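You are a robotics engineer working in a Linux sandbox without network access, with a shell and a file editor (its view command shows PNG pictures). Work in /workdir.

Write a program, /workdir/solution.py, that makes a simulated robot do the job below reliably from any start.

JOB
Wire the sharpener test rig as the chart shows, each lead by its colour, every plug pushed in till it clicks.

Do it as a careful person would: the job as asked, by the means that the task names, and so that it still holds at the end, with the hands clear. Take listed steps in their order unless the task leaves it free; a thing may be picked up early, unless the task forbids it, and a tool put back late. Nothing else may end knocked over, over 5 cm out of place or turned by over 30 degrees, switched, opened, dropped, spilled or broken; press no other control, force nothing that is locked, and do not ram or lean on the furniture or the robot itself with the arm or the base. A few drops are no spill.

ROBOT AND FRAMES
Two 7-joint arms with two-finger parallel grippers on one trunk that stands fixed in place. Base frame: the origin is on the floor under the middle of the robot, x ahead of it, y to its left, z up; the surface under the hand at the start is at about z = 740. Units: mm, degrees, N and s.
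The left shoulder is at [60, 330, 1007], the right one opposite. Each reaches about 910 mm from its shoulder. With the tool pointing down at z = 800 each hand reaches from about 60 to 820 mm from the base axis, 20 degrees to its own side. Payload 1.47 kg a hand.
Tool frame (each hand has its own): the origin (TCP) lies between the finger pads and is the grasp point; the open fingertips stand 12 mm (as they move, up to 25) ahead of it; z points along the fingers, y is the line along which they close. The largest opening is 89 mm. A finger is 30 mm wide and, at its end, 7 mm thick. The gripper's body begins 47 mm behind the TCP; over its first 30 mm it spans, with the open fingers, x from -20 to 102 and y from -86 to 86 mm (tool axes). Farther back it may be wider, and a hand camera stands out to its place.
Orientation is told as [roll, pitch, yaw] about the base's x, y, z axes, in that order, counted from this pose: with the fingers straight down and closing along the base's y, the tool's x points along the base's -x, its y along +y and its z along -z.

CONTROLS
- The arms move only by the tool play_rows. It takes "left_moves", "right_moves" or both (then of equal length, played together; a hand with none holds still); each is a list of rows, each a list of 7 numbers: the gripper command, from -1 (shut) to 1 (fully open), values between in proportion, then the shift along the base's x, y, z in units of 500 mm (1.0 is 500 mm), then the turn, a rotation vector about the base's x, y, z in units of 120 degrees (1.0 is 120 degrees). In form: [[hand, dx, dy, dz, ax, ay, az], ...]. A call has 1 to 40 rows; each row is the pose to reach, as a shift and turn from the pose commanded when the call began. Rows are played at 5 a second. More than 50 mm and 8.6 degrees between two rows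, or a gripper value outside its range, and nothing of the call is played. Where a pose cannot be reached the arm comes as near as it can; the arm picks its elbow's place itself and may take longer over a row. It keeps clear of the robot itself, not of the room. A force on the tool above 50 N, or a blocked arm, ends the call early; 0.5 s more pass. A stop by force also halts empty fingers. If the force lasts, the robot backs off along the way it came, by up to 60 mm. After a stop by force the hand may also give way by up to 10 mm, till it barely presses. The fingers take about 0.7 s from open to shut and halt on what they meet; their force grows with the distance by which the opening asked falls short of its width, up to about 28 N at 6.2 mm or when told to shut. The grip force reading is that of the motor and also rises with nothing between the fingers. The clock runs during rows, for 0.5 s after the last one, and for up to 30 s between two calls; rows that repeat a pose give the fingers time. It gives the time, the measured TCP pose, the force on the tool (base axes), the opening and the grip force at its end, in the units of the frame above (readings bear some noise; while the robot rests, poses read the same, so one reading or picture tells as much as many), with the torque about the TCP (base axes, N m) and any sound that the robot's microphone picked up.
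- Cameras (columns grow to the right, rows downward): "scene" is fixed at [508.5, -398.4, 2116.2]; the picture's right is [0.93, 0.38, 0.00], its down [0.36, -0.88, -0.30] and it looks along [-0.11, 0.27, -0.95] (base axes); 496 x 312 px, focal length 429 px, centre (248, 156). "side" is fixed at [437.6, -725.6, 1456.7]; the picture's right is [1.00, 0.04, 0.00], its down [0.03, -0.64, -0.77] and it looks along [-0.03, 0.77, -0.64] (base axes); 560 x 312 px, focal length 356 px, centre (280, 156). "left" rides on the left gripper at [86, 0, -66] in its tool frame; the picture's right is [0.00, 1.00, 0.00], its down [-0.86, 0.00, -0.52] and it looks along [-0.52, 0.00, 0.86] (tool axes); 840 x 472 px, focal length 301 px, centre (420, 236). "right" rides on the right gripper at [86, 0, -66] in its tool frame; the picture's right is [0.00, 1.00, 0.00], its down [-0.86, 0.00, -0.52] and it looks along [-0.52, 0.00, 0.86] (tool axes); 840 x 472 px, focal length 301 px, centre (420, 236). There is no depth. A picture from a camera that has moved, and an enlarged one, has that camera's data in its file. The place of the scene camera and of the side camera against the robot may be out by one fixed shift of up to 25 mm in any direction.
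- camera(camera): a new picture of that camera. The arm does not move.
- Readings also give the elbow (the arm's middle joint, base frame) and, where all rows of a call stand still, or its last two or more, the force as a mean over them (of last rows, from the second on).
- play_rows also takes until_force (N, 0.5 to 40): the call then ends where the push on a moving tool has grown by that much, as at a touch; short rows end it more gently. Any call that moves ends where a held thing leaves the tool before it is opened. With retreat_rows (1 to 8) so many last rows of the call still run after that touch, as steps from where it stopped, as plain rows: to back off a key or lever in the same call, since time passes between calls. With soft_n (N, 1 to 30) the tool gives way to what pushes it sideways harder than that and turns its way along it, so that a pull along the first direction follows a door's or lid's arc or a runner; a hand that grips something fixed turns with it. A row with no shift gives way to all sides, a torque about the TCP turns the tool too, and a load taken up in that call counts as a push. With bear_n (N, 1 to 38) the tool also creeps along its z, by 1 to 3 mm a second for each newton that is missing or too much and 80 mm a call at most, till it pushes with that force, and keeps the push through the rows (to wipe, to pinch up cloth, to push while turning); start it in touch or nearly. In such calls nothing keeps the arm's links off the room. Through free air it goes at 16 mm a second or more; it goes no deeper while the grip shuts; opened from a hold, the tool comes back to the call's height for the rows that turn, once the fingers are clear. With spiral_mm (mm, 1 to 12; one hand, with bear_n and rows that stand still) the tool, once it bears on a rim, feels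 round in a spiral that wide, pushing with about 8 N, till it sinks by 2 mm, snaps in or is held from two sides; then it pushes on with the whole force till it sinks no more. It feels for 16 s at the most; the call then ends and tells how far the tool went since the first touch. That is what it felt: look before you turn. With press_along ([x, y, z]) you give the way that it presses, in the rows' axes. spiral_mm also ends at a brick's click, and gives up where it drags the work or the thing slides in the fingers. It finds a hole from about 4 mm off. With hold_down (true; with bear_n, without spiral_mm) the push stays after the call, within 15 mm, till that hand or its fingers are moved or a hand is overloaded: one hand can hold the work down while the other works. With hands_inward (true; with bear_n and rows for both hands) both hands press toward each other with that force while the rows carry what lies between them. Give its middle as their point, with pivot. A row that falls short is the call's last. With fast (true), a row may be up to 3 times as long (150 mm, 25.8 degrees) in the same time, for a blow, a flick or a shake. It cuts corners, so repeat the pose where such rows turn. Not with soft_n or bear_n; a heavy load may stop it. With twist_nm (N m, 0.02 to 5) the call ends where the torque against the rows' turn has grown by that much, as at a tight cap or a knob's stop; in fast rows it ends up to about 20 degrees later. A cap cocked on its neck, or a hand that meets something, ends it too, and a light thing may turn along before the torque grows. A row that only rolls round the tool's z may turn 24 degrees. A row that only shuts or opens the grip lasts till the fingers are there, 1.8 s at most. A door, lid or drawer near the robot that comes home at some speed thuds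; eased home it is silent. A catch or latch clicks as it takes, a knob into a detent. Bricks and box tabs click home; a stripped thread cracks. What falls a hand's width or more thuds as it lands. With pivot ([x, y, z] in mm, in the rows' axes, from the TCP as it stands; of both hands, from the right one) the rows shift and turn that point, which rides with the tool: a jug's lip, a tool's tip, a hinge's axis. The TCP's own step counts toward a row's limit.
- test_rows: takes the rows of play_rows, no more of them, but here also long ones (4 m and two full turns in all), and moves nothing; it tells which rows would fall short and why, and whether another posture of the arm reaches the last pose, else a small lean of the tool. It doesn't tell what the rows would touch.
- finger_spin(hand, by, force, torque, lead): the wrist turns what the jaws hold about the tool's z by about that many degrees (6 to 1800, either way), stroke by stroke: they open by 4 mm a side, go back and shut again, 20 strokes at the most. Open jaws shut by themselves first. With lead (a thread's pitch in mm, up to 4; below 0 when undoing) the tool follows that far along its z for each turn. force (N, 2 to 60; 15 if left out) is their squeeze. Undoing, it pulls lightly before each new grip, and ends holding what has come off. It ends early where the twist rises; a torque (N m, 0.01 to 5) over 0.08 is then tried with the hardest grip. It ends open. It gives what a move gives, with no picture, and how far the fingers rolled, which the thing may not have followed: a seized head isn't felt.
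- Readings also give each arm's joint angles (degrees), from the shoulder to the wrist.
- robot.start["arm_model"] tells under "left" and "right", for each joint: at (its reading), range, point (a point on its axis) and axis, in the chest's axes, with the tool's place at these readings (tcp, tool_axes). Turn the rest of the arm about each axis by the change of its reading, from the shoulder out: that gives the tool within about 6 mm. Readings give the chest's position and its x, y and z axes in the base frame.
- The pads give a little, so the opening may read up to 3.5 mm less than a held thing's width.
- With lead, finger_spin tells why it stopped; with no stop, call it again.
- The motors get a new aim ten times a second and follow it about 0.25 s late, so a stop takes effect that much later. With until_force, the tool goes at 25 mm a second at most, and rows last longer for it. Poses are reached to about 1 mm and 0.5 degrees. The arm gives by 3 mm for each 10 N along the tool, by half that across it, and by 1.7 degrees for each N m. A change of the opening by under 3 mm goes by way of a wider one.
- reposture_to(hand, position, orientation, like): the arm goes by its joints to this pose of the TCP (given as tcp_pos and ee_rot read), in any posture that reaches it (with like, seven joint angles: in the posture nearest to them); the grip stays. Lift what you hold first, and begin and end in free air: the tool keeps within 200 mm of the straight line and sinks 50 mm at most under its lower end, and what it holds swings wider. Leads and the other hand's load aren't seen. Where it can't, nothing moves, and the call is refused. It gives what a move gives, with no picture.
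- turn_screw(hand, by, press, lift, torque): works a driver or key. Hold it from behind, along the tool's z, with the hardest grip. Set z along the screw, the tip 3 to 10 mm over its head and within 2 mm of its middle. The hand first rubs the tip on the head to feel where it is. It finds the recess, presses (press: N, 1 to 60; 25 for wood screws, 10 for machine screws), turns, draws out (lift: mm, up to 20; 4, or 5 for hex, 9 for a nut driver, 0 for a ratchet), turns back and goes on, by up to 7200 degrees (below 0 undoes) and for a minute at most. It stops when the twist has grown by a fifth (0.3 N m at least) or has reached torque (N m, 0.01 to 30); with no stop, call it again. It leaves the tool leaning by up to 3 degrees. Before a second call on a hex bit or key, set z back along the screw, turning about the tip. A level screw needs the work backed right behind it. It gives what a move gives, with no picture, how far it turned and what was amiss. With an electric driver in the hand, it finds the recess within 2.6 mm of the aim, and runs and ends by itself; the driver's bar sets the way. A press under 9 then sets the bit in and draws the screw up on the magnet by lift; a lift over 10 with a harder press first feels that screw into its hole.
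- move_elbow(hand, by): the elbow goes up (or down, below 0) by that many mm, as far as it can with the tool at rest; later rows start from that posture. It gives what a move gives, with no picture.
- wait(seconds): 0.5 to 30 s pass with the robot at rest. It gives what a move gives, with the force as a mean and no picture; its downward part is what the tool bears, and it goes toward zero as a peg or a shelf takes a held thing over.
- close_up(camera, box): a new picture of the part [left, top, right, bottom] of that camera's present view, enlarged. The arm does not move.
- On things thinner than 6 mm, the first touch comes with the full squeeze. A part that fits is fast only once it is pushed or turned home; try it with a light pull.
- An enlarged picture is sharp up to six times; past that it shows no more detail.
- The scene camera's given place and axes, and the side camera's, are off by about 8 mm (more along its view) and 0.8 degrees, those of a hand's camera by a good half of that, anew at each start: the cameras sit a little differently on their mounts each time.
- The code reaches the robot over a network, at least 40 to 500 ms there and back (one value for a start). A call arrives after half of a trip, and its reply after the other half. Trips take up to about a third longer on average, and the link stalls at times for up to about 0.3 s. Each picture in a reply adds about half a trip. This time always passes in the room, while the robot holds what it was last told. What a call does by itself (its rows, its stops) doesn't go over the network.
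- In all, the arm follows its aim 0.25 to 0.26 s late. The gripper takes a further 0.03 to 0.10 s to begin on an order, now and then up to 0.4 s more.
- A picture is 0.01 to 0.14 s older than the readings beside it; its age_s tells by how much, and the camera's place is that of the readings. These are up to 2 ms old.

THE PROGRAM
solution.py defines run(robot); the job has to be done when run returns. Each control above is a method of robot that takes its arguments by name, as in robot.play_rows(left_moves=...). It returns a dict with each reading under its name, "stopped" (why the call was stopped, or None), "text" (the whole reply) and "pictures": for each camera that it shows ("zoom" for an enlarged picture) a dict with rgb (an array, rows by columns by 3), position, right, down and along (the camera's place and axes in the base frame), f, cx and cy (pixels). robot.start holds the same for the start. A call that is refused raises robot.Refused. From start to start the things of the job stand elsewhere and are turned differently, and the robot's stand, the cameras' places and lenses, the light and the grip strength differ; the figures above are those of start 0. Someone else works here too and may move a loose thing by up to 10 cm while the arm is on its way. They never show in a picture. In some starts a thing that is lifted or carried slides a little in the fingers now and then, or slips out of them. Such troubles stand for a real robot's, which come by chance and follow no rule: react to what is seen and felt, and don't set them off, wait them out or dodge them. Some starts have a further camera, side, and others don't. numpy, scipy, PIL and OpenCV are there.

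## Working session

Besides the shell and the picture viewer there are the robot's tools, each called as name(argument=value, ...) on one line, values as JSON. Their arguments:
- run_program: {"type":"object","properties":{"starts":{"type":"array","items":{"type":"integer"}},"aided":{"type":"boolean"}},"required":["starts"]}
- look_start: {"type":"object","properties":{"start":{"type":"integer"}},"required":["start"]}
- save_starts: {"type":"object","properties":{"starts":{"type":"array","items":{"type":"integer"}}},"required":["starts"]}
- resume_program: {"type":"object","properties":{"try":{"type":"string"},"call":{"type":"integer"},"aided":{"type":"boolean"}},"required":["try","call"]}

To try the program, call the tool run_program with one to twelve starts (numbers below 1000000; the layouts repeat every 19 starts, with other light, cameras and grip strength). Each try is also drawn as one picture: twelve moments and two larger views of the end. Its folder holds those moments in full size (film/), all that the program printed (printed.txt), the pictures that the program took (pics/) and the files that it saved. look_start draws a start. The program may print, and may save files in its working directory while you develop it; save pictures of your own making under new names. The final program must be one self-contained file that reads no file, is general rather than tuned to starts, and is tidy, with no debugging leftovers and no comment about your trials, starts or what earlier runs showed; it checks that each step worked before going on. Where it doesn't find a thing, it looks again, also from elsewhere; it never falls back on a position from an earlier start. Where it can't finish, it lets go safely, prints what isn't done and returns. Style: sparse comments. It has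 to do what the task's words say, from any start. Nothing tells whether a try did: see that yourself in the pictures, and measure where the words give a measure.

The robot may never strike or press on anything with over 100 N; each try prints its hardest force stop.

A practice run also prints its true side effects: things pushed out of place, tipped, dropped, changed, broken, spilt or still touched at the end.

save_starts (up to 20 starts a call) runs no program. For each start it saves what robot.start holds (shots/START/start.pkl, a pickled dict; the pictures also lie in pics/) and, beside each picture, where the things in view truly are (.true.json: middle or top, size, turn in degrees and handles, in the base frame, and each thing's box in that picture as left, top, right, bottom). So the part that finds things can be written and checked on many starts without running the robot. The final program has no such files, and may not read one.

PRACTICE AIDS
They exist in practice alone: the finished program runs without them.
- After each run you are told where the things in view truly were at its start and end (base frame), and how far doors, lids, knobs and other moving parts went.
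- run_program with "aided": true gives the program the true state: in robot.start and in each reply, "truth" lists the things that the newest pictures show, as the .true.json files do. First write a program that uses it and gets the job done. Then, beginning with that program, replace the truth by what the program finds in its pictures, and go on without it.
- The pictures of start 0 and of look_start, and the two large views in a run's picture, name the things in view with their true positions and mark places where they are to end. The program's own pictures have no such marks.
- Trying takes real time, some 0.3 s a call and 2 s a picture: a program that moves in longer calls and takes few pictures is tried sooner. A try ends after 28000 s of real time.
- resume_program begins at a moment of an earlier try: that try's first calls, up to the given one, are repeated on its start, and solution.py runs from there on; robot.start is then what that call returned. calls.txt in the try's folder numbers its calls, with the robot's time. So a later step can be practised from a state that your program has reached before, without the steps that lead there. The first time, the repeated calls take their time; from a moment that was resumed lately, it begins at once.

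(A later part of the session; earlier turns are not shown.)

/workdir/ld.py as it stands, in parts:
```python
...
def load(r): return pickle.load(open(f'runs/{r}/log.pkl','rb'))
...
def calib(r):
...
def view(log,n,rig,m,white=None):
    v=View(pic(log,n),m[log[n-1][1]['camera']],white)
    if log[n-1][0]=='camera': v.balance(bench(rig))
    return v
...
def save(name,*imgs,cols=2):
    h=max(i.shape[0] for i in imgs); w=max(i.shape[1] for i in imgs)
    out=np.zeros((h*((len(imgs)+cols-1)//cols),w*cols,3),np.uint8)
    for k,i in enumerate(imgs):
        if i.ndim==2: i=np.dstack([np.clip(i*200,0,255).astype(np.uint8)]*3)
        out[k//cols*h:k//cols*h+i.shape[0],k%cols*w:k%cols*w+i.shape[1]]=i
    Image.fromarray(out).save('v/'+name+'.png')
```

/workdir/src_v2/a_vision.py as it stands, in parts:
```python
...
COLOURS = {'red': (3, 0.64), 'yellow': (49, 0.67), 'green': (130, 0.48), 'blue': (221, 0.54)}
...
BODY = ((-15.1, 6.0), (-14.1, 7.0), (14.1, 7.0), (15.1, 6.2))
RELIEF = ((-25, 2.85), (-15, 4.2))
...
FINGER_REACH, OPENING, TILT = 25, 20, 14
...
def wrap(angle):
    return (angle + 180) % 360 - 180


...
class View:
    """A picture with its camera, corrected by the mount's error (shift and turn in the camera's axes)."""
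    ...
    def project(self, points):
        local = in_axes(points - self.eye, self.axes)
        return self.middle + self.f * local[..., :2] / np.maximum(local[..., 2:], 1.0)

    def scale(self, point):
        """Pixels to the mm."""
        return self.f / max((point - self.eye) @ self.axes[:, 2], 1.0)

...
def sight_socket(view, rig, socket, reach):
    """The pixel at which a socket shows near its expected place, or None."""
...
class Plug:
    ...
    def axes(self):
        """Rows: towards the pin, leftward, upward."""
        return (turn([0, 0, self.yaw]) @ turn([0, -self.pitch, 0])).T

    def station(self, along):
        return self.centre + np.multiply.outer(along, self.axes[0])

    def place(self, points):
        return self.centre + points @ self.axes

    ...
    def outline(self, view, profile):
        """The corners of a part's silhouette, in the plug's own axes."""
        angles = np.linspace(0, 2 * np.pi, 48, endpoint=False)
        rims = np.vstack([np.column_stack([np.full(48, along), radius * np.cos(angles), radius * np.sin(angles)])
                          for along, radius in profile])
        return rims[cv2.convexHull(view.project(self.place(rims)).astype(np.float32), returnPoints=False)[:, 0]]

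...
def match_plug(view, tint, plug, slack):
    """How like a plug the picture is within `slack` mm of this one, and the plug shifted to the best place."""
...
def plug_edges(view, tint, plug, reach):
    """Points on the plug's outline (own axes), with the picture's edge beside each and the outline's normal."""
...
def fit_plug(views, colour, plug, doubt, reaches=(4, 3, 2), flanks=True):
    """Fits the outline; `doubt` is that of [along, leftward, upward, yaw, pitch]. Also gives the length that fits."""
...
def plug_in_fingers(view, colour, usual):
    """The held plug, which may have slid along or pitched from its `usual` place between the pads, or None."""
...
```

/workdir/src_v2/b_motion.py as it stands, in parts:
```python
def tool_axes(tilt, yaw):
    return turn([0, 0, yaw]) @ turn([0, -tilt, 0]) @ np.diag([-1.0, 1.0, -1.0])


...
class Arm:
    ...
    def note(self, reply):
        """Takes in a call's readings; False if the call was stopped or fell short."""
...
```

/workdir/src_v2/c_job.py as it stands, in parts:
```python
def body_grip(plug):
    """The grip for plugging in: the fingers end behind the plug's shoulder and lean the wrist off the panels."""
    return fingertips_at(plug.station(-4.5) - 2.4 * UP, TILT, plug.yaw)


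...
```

```bash
cd /workdir && python3 summ.py runs/013_start21 runs/013_start24 runs/013_start26 runs/013_start27 runs/013_start28 runs/013_start29 runs/013_start30 | grep -v survey | cut -c1-170; cat > t24.py <<'EOF'
exec(open('ld.py').read())
import glob
def usual_of(rd,hand):
    arm=Arm.__new__(Arm); arm.hand=hand; arm.clicked=False; arm.note(rd)
    _, _, _, tilt, yaw = arm.pose
    offset = arm.axes @ tool_axes(TILT, 0).T @ -body_grip(Plug(np.zeros(3), 0))[:3]
    return Plug(arm.position + offset, yaw, tilt - TILT)
def tints(view,dark,blur):
        r, g, b = cv2.split(cv2.GaussianBlur((view.rgb / view.white).astype(np.float32), (0, 0), blur))
        chroma, hue = cv2.cartToPolar(r - (g + b) / 2, 0.866 * (g - b), angleInDegrees=True)
        saturation = chroma / (np.maximum(np.maximum(r, g), b) + dark)
        return {name: np.clip(saturation / full, 0, 1.0) * np.clip((24 - abs(wrap(hue - own))) / 10, 0, 1)
                for name, (own, full) in COLOURS.items()}
ims=[]
for f in sorted(glob.glob('cases/*')):
    s,m,looks,held=pickle.load(open(f,'rb')); out=[]
    for n,col,hand,p,white,rd in held[:12]:
        u=usual_of(rd,hand); res=[]
        for dark,blur in ((0.3,0.6),(0.06,1.5)):
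            v=View(p,m[hand],white); v.__dict__['tints']=tints(v,dark,blur)
            q=plug_in_fingers(v,col,u)
            sc=match_plug(v,v.tints[col],q or u,7)[0]
            res.append(f'{sc:.2f}'+('N' if q is None else f' {(q.centre-u.centre)@u.axes[0]:.1f} {q.pitch-u.pitch:.0f}'))
        if sc<0.8: ims+=[v.rgb[::2,::2],v.tints[col][::2,::2]]
        out.append(col[0]+':'+'|'.join(res))
    print(f[-6:-4],'  '.join(out))
if ims: save('a',*ims[:24],cols=4)
EOF
python3 t24.py
```

```text
== runs/013_start21
34s #21 r s7 c223 (464,-184,747) y5  OK
71s #40 l s5 c85 (455,-84,747) y48  OK
108s #62 l s0 c209 (418,121,747) y10  OK
144s #81 r s2 c45 (415,80,747) y-50  OK
177s #99 r s3 c168 (463,-239,746) y-4  OK
228s #121 r s6 c9 (437,-231,746) y-50  OK
266s #140 l s4 c186 (434,217,748) y17  OK
309s #158 l s1 c6 (427,244,748) y62  OK
== runs/013_start24
39s #21 r s4 c166 (438,69,747) y-14  OK
82s #41 l s1 c246 (472,169,748) y55  OK
124s #63 r s7 c326 (498,-159,747) y11  OK
162s #82 l s5 c304 (462,-52,748) y77  OK
218s #105 r s2 c752 (503,14,747) y3 LAY b35
252s #120 r s3 c196 (544,-208,749) y-64  pitch-8 OK
303s #139 l s2 c475 (433,74,747) y0  OK
358s #162 r s6 c750 (499,-211,747) y-75 LAY b-33 carry#168! give_up#170!
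396s #178 r s6 c18 (509,-79,747) y-30  OK
454s #201 l s0 c798 (564,153,747) y-33 LAY b65
490s #216 l s0 c47 (510,249,748) y5  OK
== runs/013_start26
32s #21 r s7 c223 (411,-167,748) y-14  OK
65s #41 l s5 c235 (439,-76,747) y42  OK
97s #62 l s0 c209 (400,109,748) y12  OK
130s #81 r s2 c46 (408,36,750) y-65  [#94  the held thing left the tool; the comma] push_home#95!
170s #103 r s2 c16 (497,129,786) y2  OK
193s #119 r s4 c157 (451,70,747) y-8  OK
228s #137 r s6 c403 (415,-228,748) y15  OK
273s #160 l s1 c719 (459,169,747) y38 LAY b0 carry#166! give_up#168!
317s #181 r s1 c752 (413,105,747) y32 LAY b35
351s #197 l s1 c37 (398,71,747) y28  OK
389s #220 r s3 c1024 (436,-173,749) y-32  pitch-9 OK
== runs/013_start27
33s #22 l s4 c242 (504,243,746) y4  OK
62s #40 l s1 c43 (467,241,746) y61  OK
94s #59 r s7 c301 (510,-103,746) y27  held_plug#66! enter#66! give_up#68!
129s #77 l s0 c366 (582,157,747) y-17  OK
167s #95 l s5 c483 (463,-17,746) y51  OK
201s #114 r s7 c302 (517,-211,746) y-13  OK
241s #137 l s2 c818 (583,78,747) y-44 LAY b55
275s #152 l s2 c113 (490,233,746) y-30  OK
302s #170 l s3 c154 (444,-163,747) y18  OK
335s #189 r s6 c175 (456,-145,746) y-75  OK
== runs/013_start28
33s #21 r s7 c280 (423,-200,747) y-9  held_plug#28! enter#28! give_up#30!
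62s #38 r s4 c150 (453,107,749) y2  held_plug#45! enter#45! give_up#47!
100s #56 l s0 c214 (469,64,748) y-25  held_plug#63! enter#63! give_up#65!
130s #73 l s0 c174 (418,239,747) y9  OK
162s #92 r s2 c30 (410,4,747) y-55  held_plug#99! enter#99! give_up#101!
192s #109 r s2 c0 (414,67,748) y-26  held_plug#116! enter#116! give_up#118!
222s #126 r s2 c300 (415,72,748) y-24  held_plug#133! enter#133! give_up#135!
254s #143 r s2 c0 (386,30,748) y-29  OK
285s #161 r s4 c150 (384,-84,748) y-42  held_plug#168! enter#168! give_up#170!
320s #178 r s4 c150 (416,-70,748) y-12  OK
358s #198 l s1 c30 (419,143,748) y47  OK
392s #217 l s6 c254 (440,-268,747) y16  OK
444s #244 r s7 c481 (407,-356,747) y-30  held_plug#251! enter#251! give_up#253!
478s #261 r s7 c467 (419,-362,746) y-18  held_plug#268! enter#268! give_up#270!
515s #278 r s7 c420 (369,-363,747) y-24  OK
565s #301 l s5 c750 (408,-143,747) y47 LAY b-33 take_hold#305!
603s #318 l s5 c849 (407,-142,746) y50 LAY b75
632s #333 l s3 c24 (410,-220,747) y-14  OK
673s #353 l s5 c58 (323,-189,746) y76  OK
== runs/013_start29
33s #21 r s7 c258 (459,-161,748) y-14  OK
65s #40 l s5 c111 (471,-98,750) y51  OK
95s #59 l s4 c162 (446,62,747) y-6  push_home#74!
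130s #82 l s4 c0 (552,-31,786) y1  OK
157s #99 l s1 c12 (459,161,749) y45  OK
192s #121 l s0 c247 (509,110,748) y-0  carry#127! give_up#129!
237s #142 r s2 c819 (507,8,748) y-28 LAY b75
273s #158 l s2 c415 (453,-34,748) y4  OK
310s #176 l s3 c164 (344,-199,747) y30  OK
344s #195 r s6 c44 (395,-198,748) y-80  push_home#207!
379s #215 r s6 c14 (539,-194,785) y-1  OK
413s #235 l s0 c774 (484,180,748) y-23 LAY b45
443s #250 l s0 c46 (452,257,749) y18  OK
== runs/013_start30
35s #21 r s7 c171 (579,-16,748) y17  held_plug#28! enter#28! give_up#30!
70s #39 l s4 c319 (464,241,748) y19  [#51  the held thing left the tool; the comma] enter#51! give_up#51!
106s #59 l s4 c0 (589,121,780) y1  [#65  the held thing left the tool; the comma] push_home#66!
129s #74 l s4 c300 (588,120,779) y1  take_hold#79!
151s #87 l s3 c394 (466,-62,747) y-36  OK
184s #105 l s5 c162 (533,68,747) y-8  OK
228s #124 r s7 c38 (479,-89,748) y-36  held_plug#131! enter#131! give_up#133!
268s #141 r s6 c154 (476,-39,748) y-72  OK
306s #162 r s7 c8 (528,-161,747) y-34  OK
343s #181 l s1 c323 (437,328,747) y72  push_home#196!
386s #204 l s1 c63 (603,340,784) y0  OK
432s #225 l s4 c630 (587,121,780) y1  take_hold#230!
472s #244 l s0 c782 (489,281,748) y4 LAY b35
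507s #259 l s4 c113 (579,233,746) y-28  OK
560s #284 l s2 c782 (499,180,747) y4 LAY b35
612s #305 l s2 c545 (438,232,747) y2  OK
666s #329 l s0 c828 (552,313,748) y-27 LAY b65
696s #344 l s0 c94 (508,402,748) y10  pitch-4 OK
19 y:0.90 -1.3 -0|0.91 -1.3 0  y:0.90 2.9 2|0.88 3.0 3  b:0.86 -0.1 0|0.91 -0.0 0  r:0.92 1.3 1|0.90 1.2 2  b:0.89 -1.9 -0|0.92 -1.9 -0  r:0.90 0.7 0|0.88 0.9 0
20 y:0.89 -0.8 -1|0.91 -0.6 -1  y:0.85 0.5 -0|0.84 0.4 -0  b:0.83 0.5 -1|0.89 0.2 -0  b:0.84 -4.3 -4|0.87 -4.0 -4  b:0.87 -3.1 -2|0.90 -3.0 -1  g:0.83 0.4 -2|0.90 0.6 -2  g:0.87 0.5 -0|0.93 0.7 -0  r:0.90 1.0 0|0.90 1.2 0
21 b:0.89 0.4 -0|0.93 0.2 0  b:0.92 -2.1 -0|0.91 -2.1 0  b:0.91 -1.8 -0|0.91 -2.0 0  r:0.94 0.7 0|0.90 0.8 1  r:0.93 0.1 0|0.87 0.1 1  g:0.95 0.7 0|0.94 0.5 0  g:0.95 0.9 1|0.93 0.8 1  g:0.90 -0.9 -0|0.93 -1.0 0  y:0.90 -0.5 0|0.88 -0.5 0  y:0.91 -2.5 -0|0.87 -2.5 -0  y:0.90 -2.2 0|0.87 -2.2 0
22 b:0.84 0.7 -0|0.90 0.6 -0  b:0.89 0.0 1|0.90 0.2 2  y:0.88 0.9 0|0.90 0.9 0  y:0.86 -1.5 0|0.84 -1.6 0  y:0.86 -1.0 0|0.84 -1.0 0  g:0.86 -0.2 -1|0.91 -0.4 -0  r:0.91 0.3 0|0.91 0.2 1  g:0.89 2.4 2|0.92 2.4 3  r:0.93 0.0 0|0.90 0.2 0
23 r:0.91 1.1 0|0.88 1.1 1  r:0.91 2.7 0|0.89 2.7 1  b:0.84 2.6 0|0.89 2.9 0  b:0.88 -4.5 -2|0.91 -4.5 -1  b:0.86 -4.1 -2|0.90 -4.1 -1  y:0.89 -0.9 -0|0.86 -0.9 -0  y:0.89 -0.3 -0|0.86 -0.3 0  g:0.91 0.6 -0|0.94N  y:0.88 1.5 0|0.88 1.4 0  g:0.77 -0.6 -0|0.85 -0.5 -0  g:0.76 0.0 -0|0.85 0.0 -0
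24 y:0.92 -0.2 -0|0.93 -0.4 0  y:0.88 -2.3 -3|0.85 -2.3 -2  y:0.88 -1.7 -1|0.85 -1.6 -1  b:0.84 -0.8 -0|0.87 -0.9 -0  b:0.89 0.4 0|0.92 0.5 0  g:0.89 1.0 -8|0.91 1.3 -8  r:0.93 2.6 1|0.90 2.5 2  g:0.86 0.0 -0|0.92 0.1 -0  r:0.93 1.1 -1|0.90 1.1 -0
25 g:0.85N|0.91N  g:0.87N|0.92N  g:0.85N|0.89N  g:0.81N|0.87N  g:0.83N|0.89N  b:0.79N|0.84N  y:0.88N|0.90N  y:0.87N|0.88N  y:0.88N|0.88N  y:0.88N|0.90N  y:0.91N|0.93N  b:0.87N|0.89N
26 b:0.84 7.4 4|0.91 5.4 9  b:0.91 0.3 0|0.92 0.6 0  b:0.91 -0.3 0|0.92 -0.4 0  r:0.92 2.6 3|0.89 2.5 4  r:0.93 -2.7 -3|0.90 -2.7 -2  r:0.93 -3.8 -1|0.90 -3.7 -1  y:0.92 1.5 1|0.91 1.6 2  g:0.87 -1.8 -0|0.93 -1.6 -0  y:0.89 -2.5 0|0.85 -2.3 1  g:0.91 -1.4 -9|0.93 -1.4 -8
27 y:0.89 -1.4 -1|0.89 -1.4 -1  y:0.88 -0.8 -1|0.85 -0.8 -1  b:0.85N|0.89 -0.8 -1  r:0.90 -1.1 -2|0.88 -0.9 -2  b:0.90 -1.9 0|0.90 -1.1 0  b:0.85 0.5 -1|0.87 0.4 -1  r:0.91 0.1 -2|0.88 0.1 -2  g:0.90 -0.8 -1|0.93 -0.9 -1  g:0.87 -2.5 -1|0.91 -2.3 -1
28 b:0.84N|0.87 3.2 -0  y:0.89N|0.91N  r:0.94N|0.92 -2.4 -1  r:0.92 -0.5 -0|0.91 -0.4 -0  r:0.91N|0.88N  r:0.93N|0.88 4.5 0  r:0.90N|0.88N  r:0.92 3.9 -0|0.89N  y:0.90N|0.91N  y:0.90 2.7 -1|0.91N  y:0.82 2.7 0|0.82 4.3 -0  g:0.84N|0.90 1.1 -1
29 b:0.80 0.6 -0|0.84 0.0 -0  b:0.88 -0.1 -0|0.91 0.0 -0  y:0.93 0.6 4|0.93 0.5 4  y:0.91 2.8 4|0.92 2.5 6  y:0.87 1.3 -1|0.85 1.3 -0  y:0.86 2.9 -1|0.84 2.9 -0  r:0.93 -0.5 -0|0.91 -0.5 -0  g:0.93 -0.5 -0|0.96 -0.8 0  g:0.86N|0.89 -6.9 4  r:0.88 3.0 0|0.86 3.1 1
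30 b:0.81N|0.87 0.4 -1  y:0.91 -4.7 -2|0.93 -4.7 -1  y:0.92 -4.0 -1|0.93 -3.9 -0  g:0.93 -4.0 -2|0.94 -3.9 -2  b:0.92 -3.4 0|0.93 -2.5 -0  b:0.73N|0.79 1.1 -5  g:0.86 4.6 0|0.91 4.7 0  g:0.87 4.7 0|0.92 4.6 1  b:0.82 -0.9 -1|0.87 -1.0 -1  y:0.87 -2.7 -0|0.85 -2.6 -0  y:0.87 -2.4 -0|0.85 -2.4 0  y:0.90 1.6 0|0.91 1.9 0
```

```bash
cd /workdir && cat > t25.py <<'EOF'
exec(open('t24.py').read().split('ims=[]')[0])
ims=[]
for f,idx in (('25',(0,6,2)),('28',(1,4,6)),('23',(7,)),('21',(3,))):
    s,m,looks,held=pickle.load(open(f'cases/013_start{f}.pkl','rb')); print(m)
    for i in idx:
        n,col,hand,p,white,rd=held[i]
        u=usual_of(rd,hand); v=View(p,m[hand],white); v.__dict__['tints']=tints(v,0.06,1.5)
        tint=v.tints[col]
        sc,q=match_plug(v,tint,u,7); d=(q.centre-u.centre)@u.axes.T
        q=Plug(u.station(d[0]),u.yaw,u.pitch)
        q2,length=fit_plug([v], col, q, np.array([10, 0, 0, 0, 15]), (3, 2, 1.2), flanks=False)
        print(f,hand,sc,d,(q2.centre-u.centre)@u.axes.T,q2.pitch-u.pitch,length,v.scale(u.centre))
        im=v.rgb.copy()
        for pl,c in ((u,(255,255,255)),(q2,(255,0,255))):
            for prof in (BODY,RELIEF,((15,3),(45,3))):
                cv2.polylines(im,[v.project(pl.place(pl.outline(v,prof))).round().astype(np.int32)],True,c,1)
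        for e in plug_edges(v,tint,q2,1.2)[1]: cv2.circle(im,tuple(e.round().astype(int)),2,(0,255,255),-1)
        ims.append(im[:,250:600])
save('a',*ims,cols=4)
EOF
python3 t25.py
```

```text
{'left': array([ -1.7,   1.2, -14.5,   0.2,   0.2,  -0.1]), 'right': array([ 7.9,  4.3,  2. , -0.1,  0.1, -0.6])}
25 right 0.9091836810112 [0.8 2.8 0. ] [ 1.8  0.  -0. ] -4.391310886366506 7 8.325468322079946
25 left 0.9136728048324585 [-1.3  4.3  0. ] [-0.4  0.   0. ] -2.5123331692322486 3 7.531352731338953
25 left 0.9263939261436462 [-1.5  4.8 -0. ] [-0.5 -0.   0. ] -2.668193608409091 3 7.543031243307395
{'left': array([ 2.7, -7.4, -2.6, -0. ,  0. , -0.4]), 'right': array([-4.4, -1.6, 12.7, -0.1,  0.4, -0.2])}
28 right 0.8949664831161499 [ 1.2 -2.   0. ] [ 2.5 -0.  -0. ] -3.8637962891822872 8 9.113217015573042
28 right 0.8466906547546387 [-1.  -1.9  0. ] [-0.1  0.  -0. ] -2.6527156586928418 9 9.161427024275051
28 right 0.856965959072113 [-4.2 -2.5 -0. ] [-3.8  0.  -0. ] -3.7306363550249992 5 9.155087424878698
{'left': array([-1.3,  1.1,  7.1,  0.4,  0.2, -0.1]), 'right': array([-0.3, -2.7, -5.3,  0.4, -0. , -0.4])}
23 right 0.9414673447608948 [ 0.1 -1.2  0. ] [ 0.5 -0.   0. ] 1.046943394498038 9 7.870245306361108
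{'left': array([ 2.3, -0.3, -6.8, -0.1,  0. ,  0. ]), 'right': array([-2.4,  5.1, -4.4,  0. ,  0.7,  0.2])}
21 left 0.8850255608558655 [ 1.1 -0.9  0. ] [ 0.8  0.  -0. ] 2.3840547993723282 16 7.742960769529098
```

View /workdir/v/a.png

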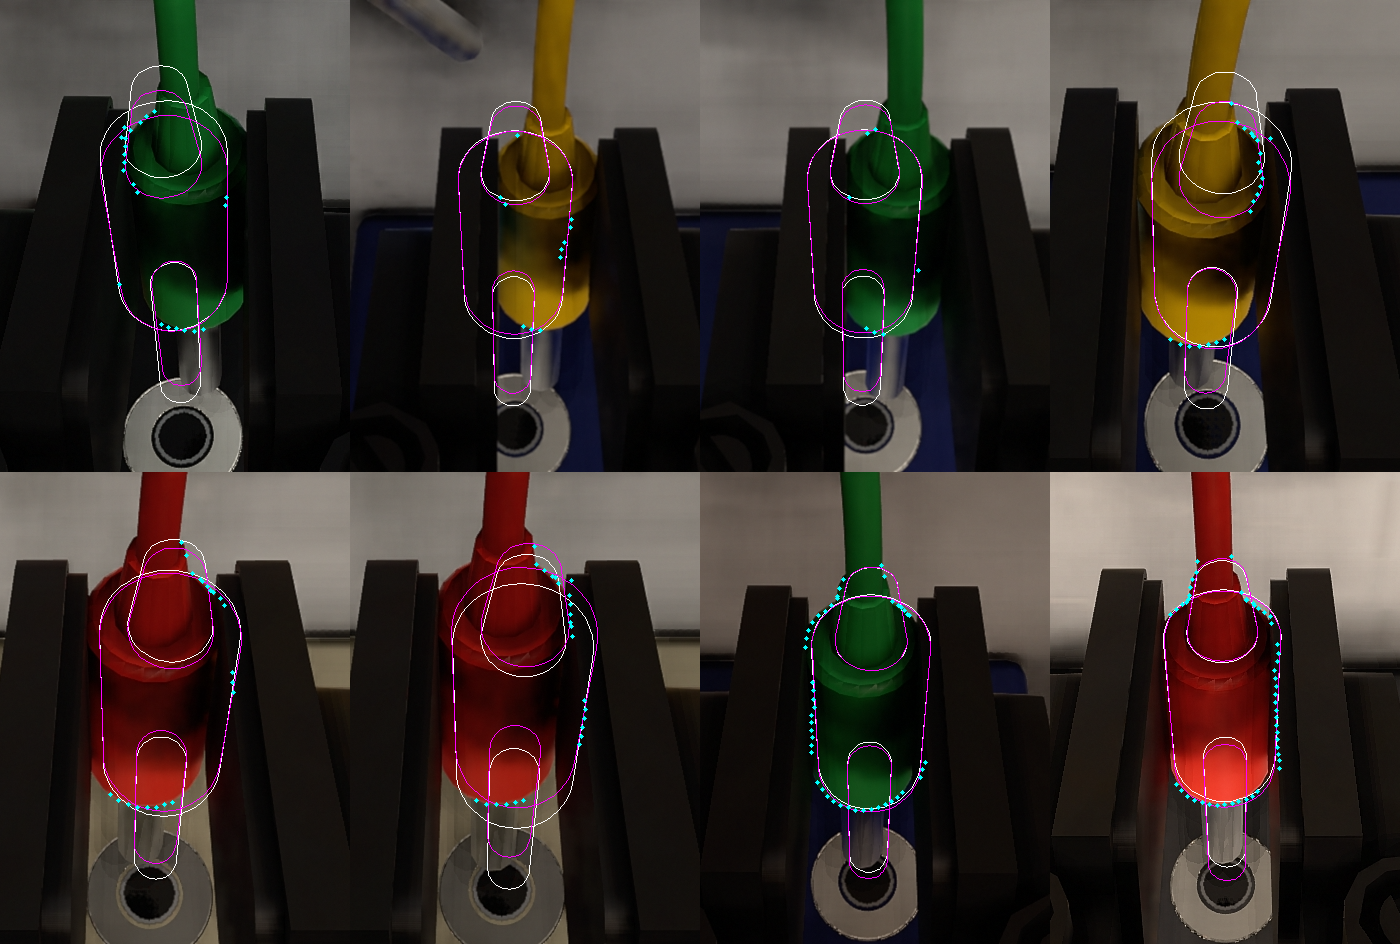

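```bash
cd /workdir && cat > t26.py <<'EOF'
exec(open('ld.py').read())
T={19:(525,0),20:(575,-50),21:(525,0),22:(575,150),23:(575,-50),24:(625,0),25:(675,50),26:(525,0),27:(625,50),28:(525,-50),29:(575,0),30:(625,150)}
import os
if not os.path.exists('cases_cal.pkl'):
    D={}
    for n in T:
        start,log=load(f'013_start{n}')
        D[n]=[(kw['camera'], x['pictures'][kw['camera']]) for nm,kw,x,t in log[:13] if nm=='camera'], [{k:v for k,v in x.items() if k!='pictures'} for nm,kw,x,t in log[:13] if nm!='camera']
    pickle.dump(D,open('cases_cal.pkl','wb'))
D=pickle.load(open('cases_cal.pkl','rb'))
for n,(fx,y0) in T.items():
    rig,m=calib(f'013_start{n}'); true=np.array([[fx,y0+y,785.] for y in (290,190,130,30,-30,-135,-195,-310)])
    shots=D[n][0]
    sighted=np.full((len(shots),8,2),np.nan)
    for i,(h,p) in enumerate(shots):
        v=View(p,m[h])
        for s in range(8):
            q=sight_socket(v,rig,s,4)
            if q is not None: sighted[i,s]=q
    seen=np.isfinite(sighted[...,0])
    res=np.array([View(p,m[h]).project(rig.sockets) for h,p in shots])-sighted
    print(n,'err',(rig.sockets-true)[[0,7]].ravel(),'seen',seen.sum(1),'rms %.2f'%np.sqrt(np.nanmean(res**2)),'f',round(shots[0][1]['f']),round(shots[1][1]['f']),m['left'],m['right'])
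    for hand in ('left','right'):
        idx=[i for i,(h,p) in enumerate(shots) if h==hand]
        for ext in (0,1):
            def err(x):
                out=[]
                for i in idx:
                    v=View(shots[i][1],x[:6]); q=v.project(true)
                    if ext: d=(q-v.middle)/v.f; q=v.middle+v.f*d*(1+x[6]+x[7]*(d**2).sum(1,keepdims=True))
                    out.append((q-sighted[i])[seen[i]].ravel())
                return np.concatenate(out)
            r=least_squares(err,np.r_[m[hand],0,0][:6+2*ext]); print('      ',hand,r.x[:6],r.x[6:]*1000,'rms %.2f'%np.sqrt(np.mean(r.fun**2)),end='')
        print()
EOF
python3 t26.py
```

```text
19 err [ 0.  -0.2  0.9 -0.6 -0.4  0.7] seen [7 8 4 4 5 5 8 8] rms 0.10 f 301 301 [-2.6  0.3  5.4  0.3 -0.6 -0.3] [ 1.3  8.4 -2.1 -0.1  0.2 -0.1]
       left [-2.7 -0.2  6.   0.3 -0.6 -0.3] [] rms 0.07       left [-2.8 -0.2  5.9  0.3 -0.6 -0.3] [ 0.5 -0.4] rms 0.07
       right [ 1.7  7.9 -1.4 -0.1  0.2 -0.2] [] rms 0.15       right [ 1.8  8.  -1.5 -0.1  0.2 -0.2] [ 1.2 -0.6] rms 0.15
20 err [-0.2 -0.7 -1.1  0.  -0.8 -0.9] seen [7 8 4 4 5 5 7 8] rms 0.10 f 301 301 [-6.  -5.1  2.3  0.4  0.1  0.5] [ 3.6 -0.7  2.2 -0.1  0.5 -0.2]
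       left [-5.3 -3.6  2.3  0.5  0.1  0.5] [] rms 0.16       left [-5.5 -3.6  2.6  0.5  0.2  0.5] [-1.  -0.8] rms 0.15
       right [ 4.8 -0.4  1.5 -0.2  0.5 -0.2] [] rms 0.16       right [ 4.6 -0.4  1.1 -0.2  0.5 -0.2] [1.7 0.2] rms 0.15
21 err [-1.1 -0.6 -0.8 -0.  -0.6 -0.8] seen [7 8 5 4 5 5 8 7] rms 0.09 f 301 301 [ 2.3 -0.3 -6.8 -0.1  0.   0. ] [-2.4  5.1 -4.4  0.   0.7  0.2]
       left [ 2.8  1.1 -6.7 -0.1  0.   0.1] [] rms 0.17       left [ 2.8  1.2 -7.1 -0.   0.   0.1] [ 2.3 -1. ] rms 0.14
       right [-1.5  5.4 -4.7 -0.   0.6  0.2] [] rms 0.14       right [-1.7  5.4 -4.9 -0.   0.6  0.2] [0.5 0.6] rms 0.14
22 err [-1.5 -0.6 -0.4 -0.9 -0.5 -0.4] seen [8 6 4 3 6 4 8 7] rms 0.09 f 301 301 [-1.  -6.9 -3.9 -0.2 -0.1  0.2] [-0.5  1.9  2.  -0.1  0.2 -0.2]
       left [-1.4 -5.7 -3.4 -0.2  0.   0.2] [] rms 0.17       left [-1.3 -5.6 -4.  -0.1 -0.   0.2] [ 2.4 -0.3] rms 0.16
       right [ 0.7  2.5  2.5 -0.1  0.1 -0.2] [] rms 0.23       right [ 1.   2.4  2.9 -0.2  0.1 -0.2] [-2.3 -0.3] rms 0.23
23 err [-1.  -0.3 -0.1  0.1 -0.7 -0.1] seen [7 8 4 4 5 5 7 8] rms 0.18 f 301 301 [-1.3  1.1  7.1  0.4  0.2 -0.1] [-0.3 -2.7 -5.3  0.4 -0.  -0.4]
       left [-1.2  1.9  7.6  0.5  0.2 -0.1] [] rms 0.26       left [-1.   2.   7.2  0.5  0.2 -0.1] [ 2.3 -0. ] rms 0.25
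       right [ 0.8 -2.9 -5.1  0.4 -0.1 -0.3] [] rms 0.16       right [ 0.7 -2.9 -4.8  0.4 -0.1 -0.3] [-1.2  0.7] rms 0.16
24 err [-0.4 -0.5 -0.2 -0.  -0.2 -0. ] seen [8 8 4 4 5 5 8 7] rms 0.08 f 301 301 [2.  0.7 1.9 0.3 0.2 0.1] [-0.6  0.4 -0.   0.2  0.3 -0. ]
       left [2.4 1.1 1.9 0.3 0.2 0.1] [] rms 0.14       left [2.5 1.2 1.5 0.3 0.2 0.1] [1.5 0.2] rms 0.13
       right [-0.4  0.3 -0.1  0.2  0.3  0. ] [] rms 0.07       right [-0.3  0.3  0.1  0.2  0.3  0. ] [-0.7 -0.4] rms 0.07
25 err [ 2.1  4.8 -0.3  1.   1.2 -0.2] seen [8 8 5 4 5 5 8 7] rms 0.47 f 301 301 [ -1.7   1.2 -14.5   0.2   0.2  -0.1] [ 7.9  4.3  2.  -0.1  0.1 -0.6]
       left [ -5.6  -0.5 -14.2   0.    0.2  -0.2] [] rms 0.70       left [ -6.2  -0.7 -12.9   0.    0.3  -0.2] [-6.4  0.6] rms 0.66
       right [ 5.9  5.3  2.6  0.1  0.1 -0.7] [] rms 0.30       right [ 5.9  5.3  2.6  0.1  0.1 -0.7] [-0.3  0.1] rms 0.30
26 err [-0.7 -0.4 -0.5  0.1 -0.3 -0.4] seen [7 7 4 4 5 5 8 7] rms 0.08 f 301 301 [-0.7 -2.4  1.7  0.3 -0.1  0.1] [-0.1  1.   1.8 -0.1  0.6  0.1]
       left [-0.2 -1.5  1.9  0.3 -0.2  0.2] [] rms 0.12       left [-0.4 -1.5  1.8  0.3 -0.1  0.2] [ 0.8 -1. ] rms 0.12
       right [ 0.2  1.1  1.6 -0.1  0.6  0.2] [] rms 0.12       right [ 0.6  1.1  1.9 -0.1  0.6  0.2] [-0.  -1.8] rms 0.10
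27 err [-0.5  0.9 -1.7  0.   0.7 -1.6] seen [8 8 4 4 5 5 8 7] rms 0.09 f 301 301 [ 0.2  0.4  7.1 -0.4  0.   0.2] [-1.5  3.1 10.8 -0.3 -0.2  0.1]
       left [-0.8  1.5  6.3 -0.5  0.   0.2] [] rms 0.20       left [-0.5  1.5  5.6 -0.5 -0.   0.2] [ 2.8 -0.1] rms 0.19
       right [-2.2  4.8 10.3 -0.3 -0.2  0.1] [] rms 0.09       right [-2.1  4.7 10.4 -0.3 -0.2  0.1] [-0.5 -0.2] rms 0.09
28 err [-1.2 -1.4 -0.3 -0.3 -1.6 -0.5] seen [7 8 4 4 5 5 7 7] rms 0.12 f 301 301 [ 2.7 -7.4 -2.6 -0.   0.  -0.4] [-4.4 -1.6 12.7 -0.1  0.4 -0.2]
       left [ 3.5 -5.9 -2.1  0.1  0.1 -0.3] [] rms 0.25       left [ 3.3 -5.7 -2.3  0.1  0.1 -0.3] [ 2.  -1.6] rms 0.24
       right [-2.6 -1.7 12.8 -0.2  0.3 -0.2] [] rms 0.16       right [-2.6 -1.6 12.5 -0.1  0.4 -0.2] [ 1.4 -0.2] rms 0.16
29 err [-0.4 -0.1  0.6 -1.5 -0.8  0.5] seen [8 8 5 4 5 5 8 7] rms 0.12 f 301 301 [ 0.4  0.8 -8.7  0.4 -0.  -0.1] [-2.6  1.6  9.1 -0.1  0.4  0. ]
       left [ 0.5  1.2 -7.2  0.4  0.  -0.1] [] rms 0.24       left [ 0.2  1.2 -7.   0.4  0.1 -0.1] [-0.  -1.3] rms 0.23
       right [-1.   1.3  9.8 -0.2  0.3 -0.1] [] rms 0.18       right [-0.9  1.3  9.8 -0.2  0.3 -0.1] [-0.  -0.3] rms 0.18
30 err [-0.7 -0.1 -0.2  0.2  0.1  0.1] seen [8 7 4 3 6 4 8 7] rms 0.06 f 301 301 [-0.2  1.6  2.4  0.  -0.3 -0.7] [-0.8  1.4 -2.7  0.2  0.3 -0.2]
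       left [-0.5  1.8  2.5 -0.  -0.3 -0.6] [] rms 0.09       left [-0.5  1.8  2.8 -0.  -0.3 -0.6] [-1.2  0.1] rms 0.09
       right [-0.8  1.4 -2.6  0.2  0.3 -0.2] [] rms 0.10       right [-0.6  1.4 -2.2  0.2  0.2 -0.2] [-1.5 -0.2] rms 0.09
```

```bash
cd /workdir && cat > t27.py <<'EOF'
exec(open('ld.py').read())
np.set_printoptions(precision=2)
T={19:(525,0),20:(575,-50),21:(525,0),22:(575,150),23:(575,-50),24:(625,0),25:(675,50),26:(525,0),27:(625,50),28:(525,-50),29:(575,0),30:(625,150)}
D=pickle.load(open('cases_cal.pkl','rb'))
for n in (25,28,23):
    fx,y0=T[n]
    rig,m=calib(f'013_start{n}'); true=np.array([[fx,y0+y,785.] for y in (290,190,130,30,-30,-135,-195,-310)])
    for i,(h,p) in enumerate(D[n][0]):
        v=View(p,m[h]); q=np.array([x if (x:=sight_socket(v,rig,s,4)) is not None else [np.nan]*2 for s in range(8)])
        print(n,h,p.get('age_s'),np.array(p['position']),(v.project(rig.sockets)-q).T.ravel())
    for r in D[n][1]: print({k:v for k,v in r.items() if k in('time_s','left_tcp_pos','left_ee_rot','right_tcp_pos','right_ee_rot','stopped') or 'short' in k or 'reach' in k})
EOF
python3 t27.py | cut -c1-250
```

```text
25 left 0.103 [ 256.2  201.  1036.2] [ 0.77  0.49  0.37  0.18 -0.06 -0.06 -0.1  -0.2   0.06  0.25  0.26  0.12  0.11  0.31  0.27  0.53]
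25 right 0.122 [ 252.5 -200.  1037.6] [ 0.32  0.38  0.22  0.11 -0.05 -0.06 -0.1  -0.06  0.1   0.1   0.09 -0.03 -0.16 -0.2  -0.22 -0.15]
25 left 0.135 [476.1 144.3 910.7] [-0.29  0.02  0.34  1.61  3.01   nan   nan   nan -0.59 -0.49 -0.44 -0.08  0.04   nan   nan   nan]
25 right 0.13 [467.8 -81.8 912.9] [  nan   nan   nan   nan  0.68  0.23  0.09 -0.26   nan   nan   nan   nan  0.3   0.15  0.11 -0.03]
25 left 0.123 [441.2 180.  870. ] [-0.82 -0.86 -1.03 -0.94 -1.13   nan   nan   nan  0.19  0.26  0.24  0.4   0.27   nan   nan   nan]
25 right 0.108 [ 430.5 -114.3  871. ] [  nan   nan   nan -0.06 -0.35  0.04  0.17  0.59   nan   nan   nan  0.07 -0.23 -0.15 -0.12 -0.13]
25 left 0.113 [ 426.4  197.3 1068.1] [ 0.27  0.25  0.03  0.04 -0.13 -0.02 -0.    0.04 -0.21 -0.23 -0.12 -0.26 -0.41 -0.18 -0.13 -0.13]
25 right 0.132 [ 418.9 -135.2 1071.9] [  nan -0.16 -0.25 -0.32 -0.48 -0.32 -0.17 -0.     nan  0.05  0.07 -0.02 -0.09  0.02  0.04  0.13]
{'stopped': None, 'time_s': 1.7, 'left_tcp_pos': [360.2, 200.4, 1020.5], 'left_ee_rot': [-0.2, -27.9, 0.1], 'right_tcp_pos': [376.8, -107.1, 1107.0], 'right_ee_rot': [0.0, 0.0, 0.0]}
{'stopped': None, 'time_s': 3.3, 'left_tcp_pos': [360.0, 200.1, 1020.4], 'left_ee_rot': [-0.3, -27.9, 0.1], 'right_tcp_pos': [359.8, -199.8, 1020.0], 'right_ee_rot': [0.4, -28.0, -0.3]}
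{'stopped': None, 'time_s': 6.7, 'left_tcp_pos': [564.0, 192.2, 880.5], 'left_ee_rot': [0.4, -19.7, 28.8], 'right_tcp_pos': [557.1, -134.9, 881.3], 'right_ee_rot': [-0.3, -19.8, -30.8]}
{'stopped': None, 'time_s': 8.3, 'left_tcp_pos': [545.4, 194.7, 869.8], 'left_ee_rot': [-0.4, -36.3, 8.8], 'right_tcp_pos': [537.2, -135.4, 869.2], 'right_ee_rot': [-0.2, -36.2, -11.3]}
{'stopped': None, 'time_s': 10.0, 'left_tcp_pos': [531.2, 194.3, 1059.3], 'left_ee_rot': [0.0, -32.0, -1.4], 'right_tcp_pos': [527.2, -137.6, 1060.7], 'right_ee_rot': [0.3, -31.8, -1.4]}
28 left 0.04 [ 252.3  199.9 1038. ] [-0.03 -0.1  -0.11 -0.02 -0.06 -0.05  0.01   nan -0.07 -0.04 -0.11 -0.1  -0.02 -0.12 -0.15   nan]
28 right 0.034 [ 253.  -199.4 1038.4] [-0.07  0.2   0.14  0.11  0.18  0.02  0.02 -0.02  0.08  0.14  0.04 -0.03  0.12  0.04  0.07 -0.03]
28 left 0.024 [328.6  81.4 911.5] [ 0.13  0.06 -0.04 -0.3    nan   nan   nan   nan -0.1   0.02  0.16  0.31   nan   nan   nan   nan]
28 right 0.042 [ 325.3 -143.7  912.2] [  nan   nan   nan   nan -0.34  0.02  0.1   0.3    nan   nan   nan   nan -0.09 -0.1  -0.11 -0.01]
28 left 0.029 [292.8 114.9 873.9] [-0.02  0.    0.01  0.21  0.04   nan   nan   nan  0.02 -0.06 -0.11 -0.31 -0.13   nan   nan   nan]
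28 right 0.023 [ 286.5 -178.   871.9] [  nan   nan   nan  0.07  0.1  -0.09 -0.19 -0.19   nan   nan   nan  0.02  0.19  0.12  0.08  0.07]
28 left 0.022 [ 279.8  136.2 1069.5] [ 0.03  0.    0.11  0.03  0.04 -0.01 -0.01   nan  0.02  0.15  0.08  0.09  0.12  0.15  0.2    nan]
28 right 0.039 [ 276.5 -194.5 1070.4] [  nan -0.18 -0.14 -0.15  0.11  0.04  0.03  0.02   nan -0.11 -0.09 -0.18  0.03 -0.08 -0.09 -0.04]
{'stopped': None, 'time_s': 2.0, 'left_tcp_pos': [360.0, 200.0, 1020.1], 'left_ee_rot': [-0.2, -28.0, 0.0], 'right_tcp_pos': [340.4, -193.3, 1158.8], 'right_ee_rot': [0.0, 0.0, 0.0]}
{'stopped': None, 'time_s': 3.8, 'left_tcp_pos': [359.9, 199.9, 1020.2], 'left_ee_rot': [-0.1, -27.9, 0.0], 'right_tcp_pos': [360.2, -199.6, 1020.3], 'right_ee_rot': [0.1, -27.8, -0.2]}
{'stopped': None, 'time_s': 7.6, 'left_tcp_pos': [419.4, 132.2, 878.8], 'left_ee_rot': [0.4, -20.1, 28.9], 'right_tcp_pos': [414.7, -196.7, 879.9], 'right_ee_rot': [-0.2, -20.3, -30.6]}
{'stopped': None, 'time_s': 9.7, 'left_tcp_pos': [400.2, 132.1, 870.2], 'left_ee_rot': [-0.2, -35.9, 9.0], 'right_tcp_pos': [392.8, -199.2, 869.5], 'right_ee_rot': [0.2, -36.0, -11.1]}
{'stopped': None, 'time_s': 12.1, 'left_tcp_pos': [388.7, 134.6, 1059.2], 'left_ee_rot': [0.0, -32.0, -1.1], 'right_tcp_pos': [384.6, -196.8, 1059.9], 'right_ee_rot': [0.1, -31.8, -1.2]}
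23 left 0.027 [ 252.   200.  1037.7] [-0.12 -0.16 -0.18 -0.   -0.17  0.04  0.02   nan -0.12  0.03 -0.02 -0.11  0.02 -0.03 -0.     nan]
23 right 0.016 [ 253.  -200.  1037.8] [-0.05  0.11  0.04 -0.07 -0.   -0.11 -0.11 -0.16 -0.04 -0.01  0.02 -0.02 -0.01 -0.04 -0.02 -0.01]
23 left 0.023 [383.3  78.6 912.7] [-0.06 -0.15 -0.24 -0.4    nan   nan   nan   nan  0.    0.01 -0.01  0.16   nan   nan   nan   nan]
23 right 0.046 [ 380.7 -148.6  912.6] [  nan   nan   nan   nan -0.79 -0.48 -0.38 -0.32   nan   nan   nan   nan -0.05  0.07  0.09  0.24]
23 left 0.033 [347.  111.5 872.9] [ 0.52  0.35  0.41  0.38  0.2    nan   nan   nan  0.07 -0.02 -0.09 -0.12 -0.05   nan   nan   nan]
23 right 0.032 [ 347.7 -181.4  871. ] [  nan   nan   nan  0.16  0.39  0.33  0.28  0.37   nan   nan   nan -0.11  0.08  0.01 -0.01 -0.11]
23 left 0.023 [ 333.1  130.9 1069.5] [-0.04 -0.06 -0.01 -0.02 -0.09  0.04  0.09   nan  0.1   0.05  0.04 -0.02  0.08  0.02 -0.04   nan]
23 right 0.045 [ 333.7 -196.5 1073. ] [-0.05 -0.01  0.1  -0.05  0.06  0.09  0.03  0.09 -0.03 -0.05  0.02  0.01  0.09 -0.03 -0.01 -0.07]
{'stopped': None, 'time_s': 1.7, 'left_tcp_pos': [359.7, 200.1, 1020.1], 'left_ee_rot': [-0.1, -28.2, 0.0], 'right_tcp_pos': [387.6, -252.6, 1110.9], 'right_ee_rot': [0.0, 0.0, 0.0]}
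{'stopped': None, 'time_s': 3.3, 'left_tcp_pos': [359.7, 200.0, 1020.1], 'left_ee_rot': [-0.1, -28.1, 0.0], 'right_tcp_pos': [360.3, -200.1, 1020.1], 'right_ee_rot': [-0.2, -27.9, -0.1]}
{'stopped': None, 'time_s': 6.9, 'left_tcp_pos': [474.0, 130.5, 881.0], 'left_ee_rot': [0.1, -20.0, 30.1], 'right_tcp_pos': [470.4, -200.4, 880.6], 'right_ee_rot': [0.1, -20.2, -30.2]}
{'stopped': None, 'time_s': 8.9, 'left_tcp_pos': [454.5, 130.2, 869.9], 'left_ee_rot': [0.0, -35.9, 9.6], 'right_tcp_pos': [454.6, -199.8, 868.5], 'right_ee_rot': [0.1, -36.0, -9.9]}
{'stopped': None, 'time_s': 10.9, 'left_tcp_pos': [441.8, 131.6, 1059.2], 'left_ee_rot': [0.0, -32.1, 0.0], 'right_tcp_pos': [441.9, -196.9, 1062.5], 'right_ee_rot': [0.0, -31.8, -0.2]}
```

```bash
cd /workdir && cat > t28.py <<'EOF'
exec(open('t24.py').read().split('ims=[]')[0])
T={19:(525,0),20:(575,-50),21:(525,0),22:(575,150),23:(575,-50),24:(625,0),25:(675,50),26:(525,0),27:(625,50),28:(525,-50),29:(575,0),30:(625,150)}
for f in sorted(glob.glob('cases/*')):
    s,m,looks,held=pickle.load(open(f,'rb')); out={'left':[],'right':[]}; k=int(f[-6:-4])
    for n,col,hand,p,white,rd in held[:14]:
        u=usual_of(rd,hand); v=View(p,m[hand],white); v.__dict__['tints']=tints(v,0.06,1.5)
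        tint=v.tints[col]
        tint[:, abs(np.arange(tint.shape[1]) - v.project(u.centre)[0]) > 13 * v.scale(u.centre)] = 0
        sc,q=match_plug(v,tint,u,7)
        q2,length=fit_plug([v], col, q, np.array([10, 2, 0, 0, 15]), (3, 2, 1.2), flanks=False)
        d=(q2.centre-u.centre)@u.axes.T; d0=(q.centre-u.centre)@u.axes.T
        out[hand].append(f'{d[0]:.1f},{d0[1]:.1f}/{d[1]:.1f},p{q2.pitch-u.pitch:.0f},n{length}')
    e=s[:,1]-(T[k][1]+np.array((290,190,130,30,-30,-135,-195,-310)))
    print(k,'socket y err %.1f %.1f'%(e[0],e[-1]));
    for h in out: print('    ',h[0],'  '.join(out[h]))
EOF
python3 t28.py
```

```text
19 socket y err -0.2 -0.4
     l 3.0,-0.5/0.1,p4,n24  -1.9,-0.2/0.2,p-0,n25  0.9,-0.3/0.1,p1,n25
     r -1.2,0.1/-0.1,p0,n26  -0.1,0.0/-0.2,p1,n26  1.3,-0.7/-0.3,p3,n25
20 socket y err -0.7 -0.8
     l -0.2,-1.4/-0.9,p1,n24  -5.2,-1.8/-1.4,p-2,n24  -4.0,-1.2/-0.9,p-2,n26
     r -1.4,-1.3/-1.2,p1,n26  0.2,-0.4/-0.4,p-1,n27  -0.3,-1.9/-1.4,p1,n26  0.6,-1.2/-0.8,p-0,n27  1.0,-0.5/-0.6,p1,n26
21 socket y err -0.6 -0.6
     l -2.3,-1.3/-0.9,p1,n25  -2.0,-1.3/-0.9,p1,n25  0.9,-0.9/-0.7,p2,n24  -0.8,-0.5/-0.7,p2,n24  -2.5,-1.0/-0.4,p-1,n26  -2.2,-1.1/-0.3,p1,n24
     r 0.2,-0.3/-0.3,p0,n26  -0.0,-0.6/-0.7,p2,n24  0.5,-0.5/-0.3,p1,n25  0.8,-0.3/-0.2,p3,n25  -0.7,-0.4/-0.5,p-0,n26
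22 socket y err -0.6 -0.5
     l 0.2,0.0/0.3,p3,n24  0.9,-0.1/0.0,p2,n24  -1.6,-0.9/-0.4,p1,n27  -1.1,-0.5/-0.2,p1,n26  0.3,0.2/0.4,p2,n26  2.4,-0.6/-0.2,p4,n27  0.2,-0.1/0.0,p1,n24
     r 0.4,-0.6/-0.6,p-0,n26  -0.6,-1.1/-0.7,p1,n23
23 socket y err -0.3 -0.7
     l 1.1,-0.5/0.1,p3,n24  -4.3,-0.5/-0.4,p-2,n25  -4.5,-0.8/-0.4,p-2,n24  -0.9,-0.6/-0.1,p-0,n25  -0.3,-0.8/0.1,p1,n22  1.4,0.1/-0.0,p1,n24
     r 2.6,-0.8/-0.9,p3,n25  2.4,-0.7/-0.8,p1,n24  0.3,-1.2/-0.9,p1,n26  0.5,-0.8/-0.9,p-2,n25  1.0,-0.5/-0.6,p-2,n27
24 socket y err -0.5 -0.2
     l -2.3,-0.9/0.0,p-3,n24  -1.8,-0.9/-0.2,p-2,n26  0.3,-0.9/-0.5,p1,n25  2.4,-0.6/-0.5,p3,n25  1.2,-0.5/-0.2,p-2,n24
     r -0.2,0.8/0.6,p0,n28  -0.9,0.1/-0.0,p-1,n24  1.3,-0.1/0.3,p-9,n30  0.0,0.9/0.7,p-1,n25
25 socket y err 4.8 1.2
     l -0.8,4.8/4.2,p2,n26  -0.3,4.8/4.3,p0,n26  0.6,4.6/4.1,p-0,n27  -1.1,4.3/4.0,p-2,n28  1.8,4.5/4.2,p3,n25  2.4,4.6/4.0,p4,n26  2.3,4.5/4.1,p4,n24
     r 0.3,2.8/2.7,p1,n22  2.5,2.7/2.7,p3,n22  -2.0,3.3/3.1,p-0,n24  0.2,3.2/2.5,p0,n24  -1.1,3.1/2.9,p-4,n26  4.8,2.8/2.7,p2,n24  -1.1,2.8/2.8,p1,n21
26 socket y err -0.4 -0.3
     l 0.2,-1.2/-0.8,p2,n26  -0.3,-1.2/-0.6,p2,n26  2.4,-1.1/-0.7,p6,n25  -2.5,-1.5/-0.7,p2,n25
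     r 5.4,-0.1/-0.1,p10,n27  -2.8,-0.3/-0.3,p-3,n25  -3.9,-0.0/-0.0,p-2,n27  1.6,-0.0/-0.0,p3,n27  -1.6,-0.1/0.0,p-0,n26  -1.4,-0.6/-0.1,p-9,n28
27 socket y err 0.9 0.7
     l -1.9,0.9/1.0,p-0,n25  -1.4,0.8/1.3,p0,n25  -1.5,0.7/1.0,p-1,n25  -1.4,0.7/0.8,p1,n25  -1.1,1.6/1.4,p-0,n26  -1.7,1.2/1.2,p-1,n27
     r -1.6,1.3/1.0,p-1,n26  -0.0,1.1/0.7,p-1,n23  -2.9,1.1/0.9,p-1,n27
28 socket y err -1.4 -1.6
     l -2.6,-1.4/-1.0,p-1,n24  -0.8,-1.5/-1.1,p1,n24  3.2,-1.9/-1.3,p1,n26  0.2,-1.4/-1.1,p1,n27  -0.6,-1.2/-0.9,p1,n26
     r 1.9,-1.3/-1.3,p2,n28  1.2,-2.0/-1.9,p-2,n27  -1.9,-1.9/-1.8,p-0,n26  2.9,-2.0/-2.0,p3,n24  -5.4,-2.5/-2.2,p-1,n28  2.8,-1.4/-1.4,p2,n25  0.6,-2.1/-1.8,p-0,n28  1.6,-1.8/-1.6,p1,n25  3.2,-1.4/-1.4,p1,n26
29 socket y err -0.1 -0.8
     l -0.6,-1.4/-0.7,p1,n22  0.6,-0.3/-0.3,p5,n25  2.4,-1.1/-0.9,p7,n28  1.2,-1.4/-0.4,p-1,n25  2.3,-2.0/-0.9,p0,n23  -0.5,-0.9/-0.5,p-1,n26  -0.7,-0.7/-0.6,p0,n26  2.9,-1.2/-0.3,p2,n19
     r -0.1,-1.1/-0.9,p0,n22  -5.6,-1.2/-1.4,p-2,n28
30 socket y err -0.1 0.1
     l -4.4,0.8/0.9,p-3,n27  -4.2,0.2/0.5,p-2,n27  -4.0,0.7/0.5,p-3,n26  -2.7,1.0/0.8,p0,n26  -2.6,-0.5/0.4,p-1,n25  -2.5,-0.5/0.3,p0,n25  2.1,1.2/0.8,p1,n23  0.5,0.7/0.7,p0,n26  -2.4,0.4/0.5,p-5,n24
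     r -0.4,1.2/1.0,p-1,n19  0.2,1.2/1.2,p-4,n10  4.5,0.4/0.2,p2,n21  4.5,0.7/0.5,p2,n23  -1.0,0.3/-0.0,p-2,n20
```

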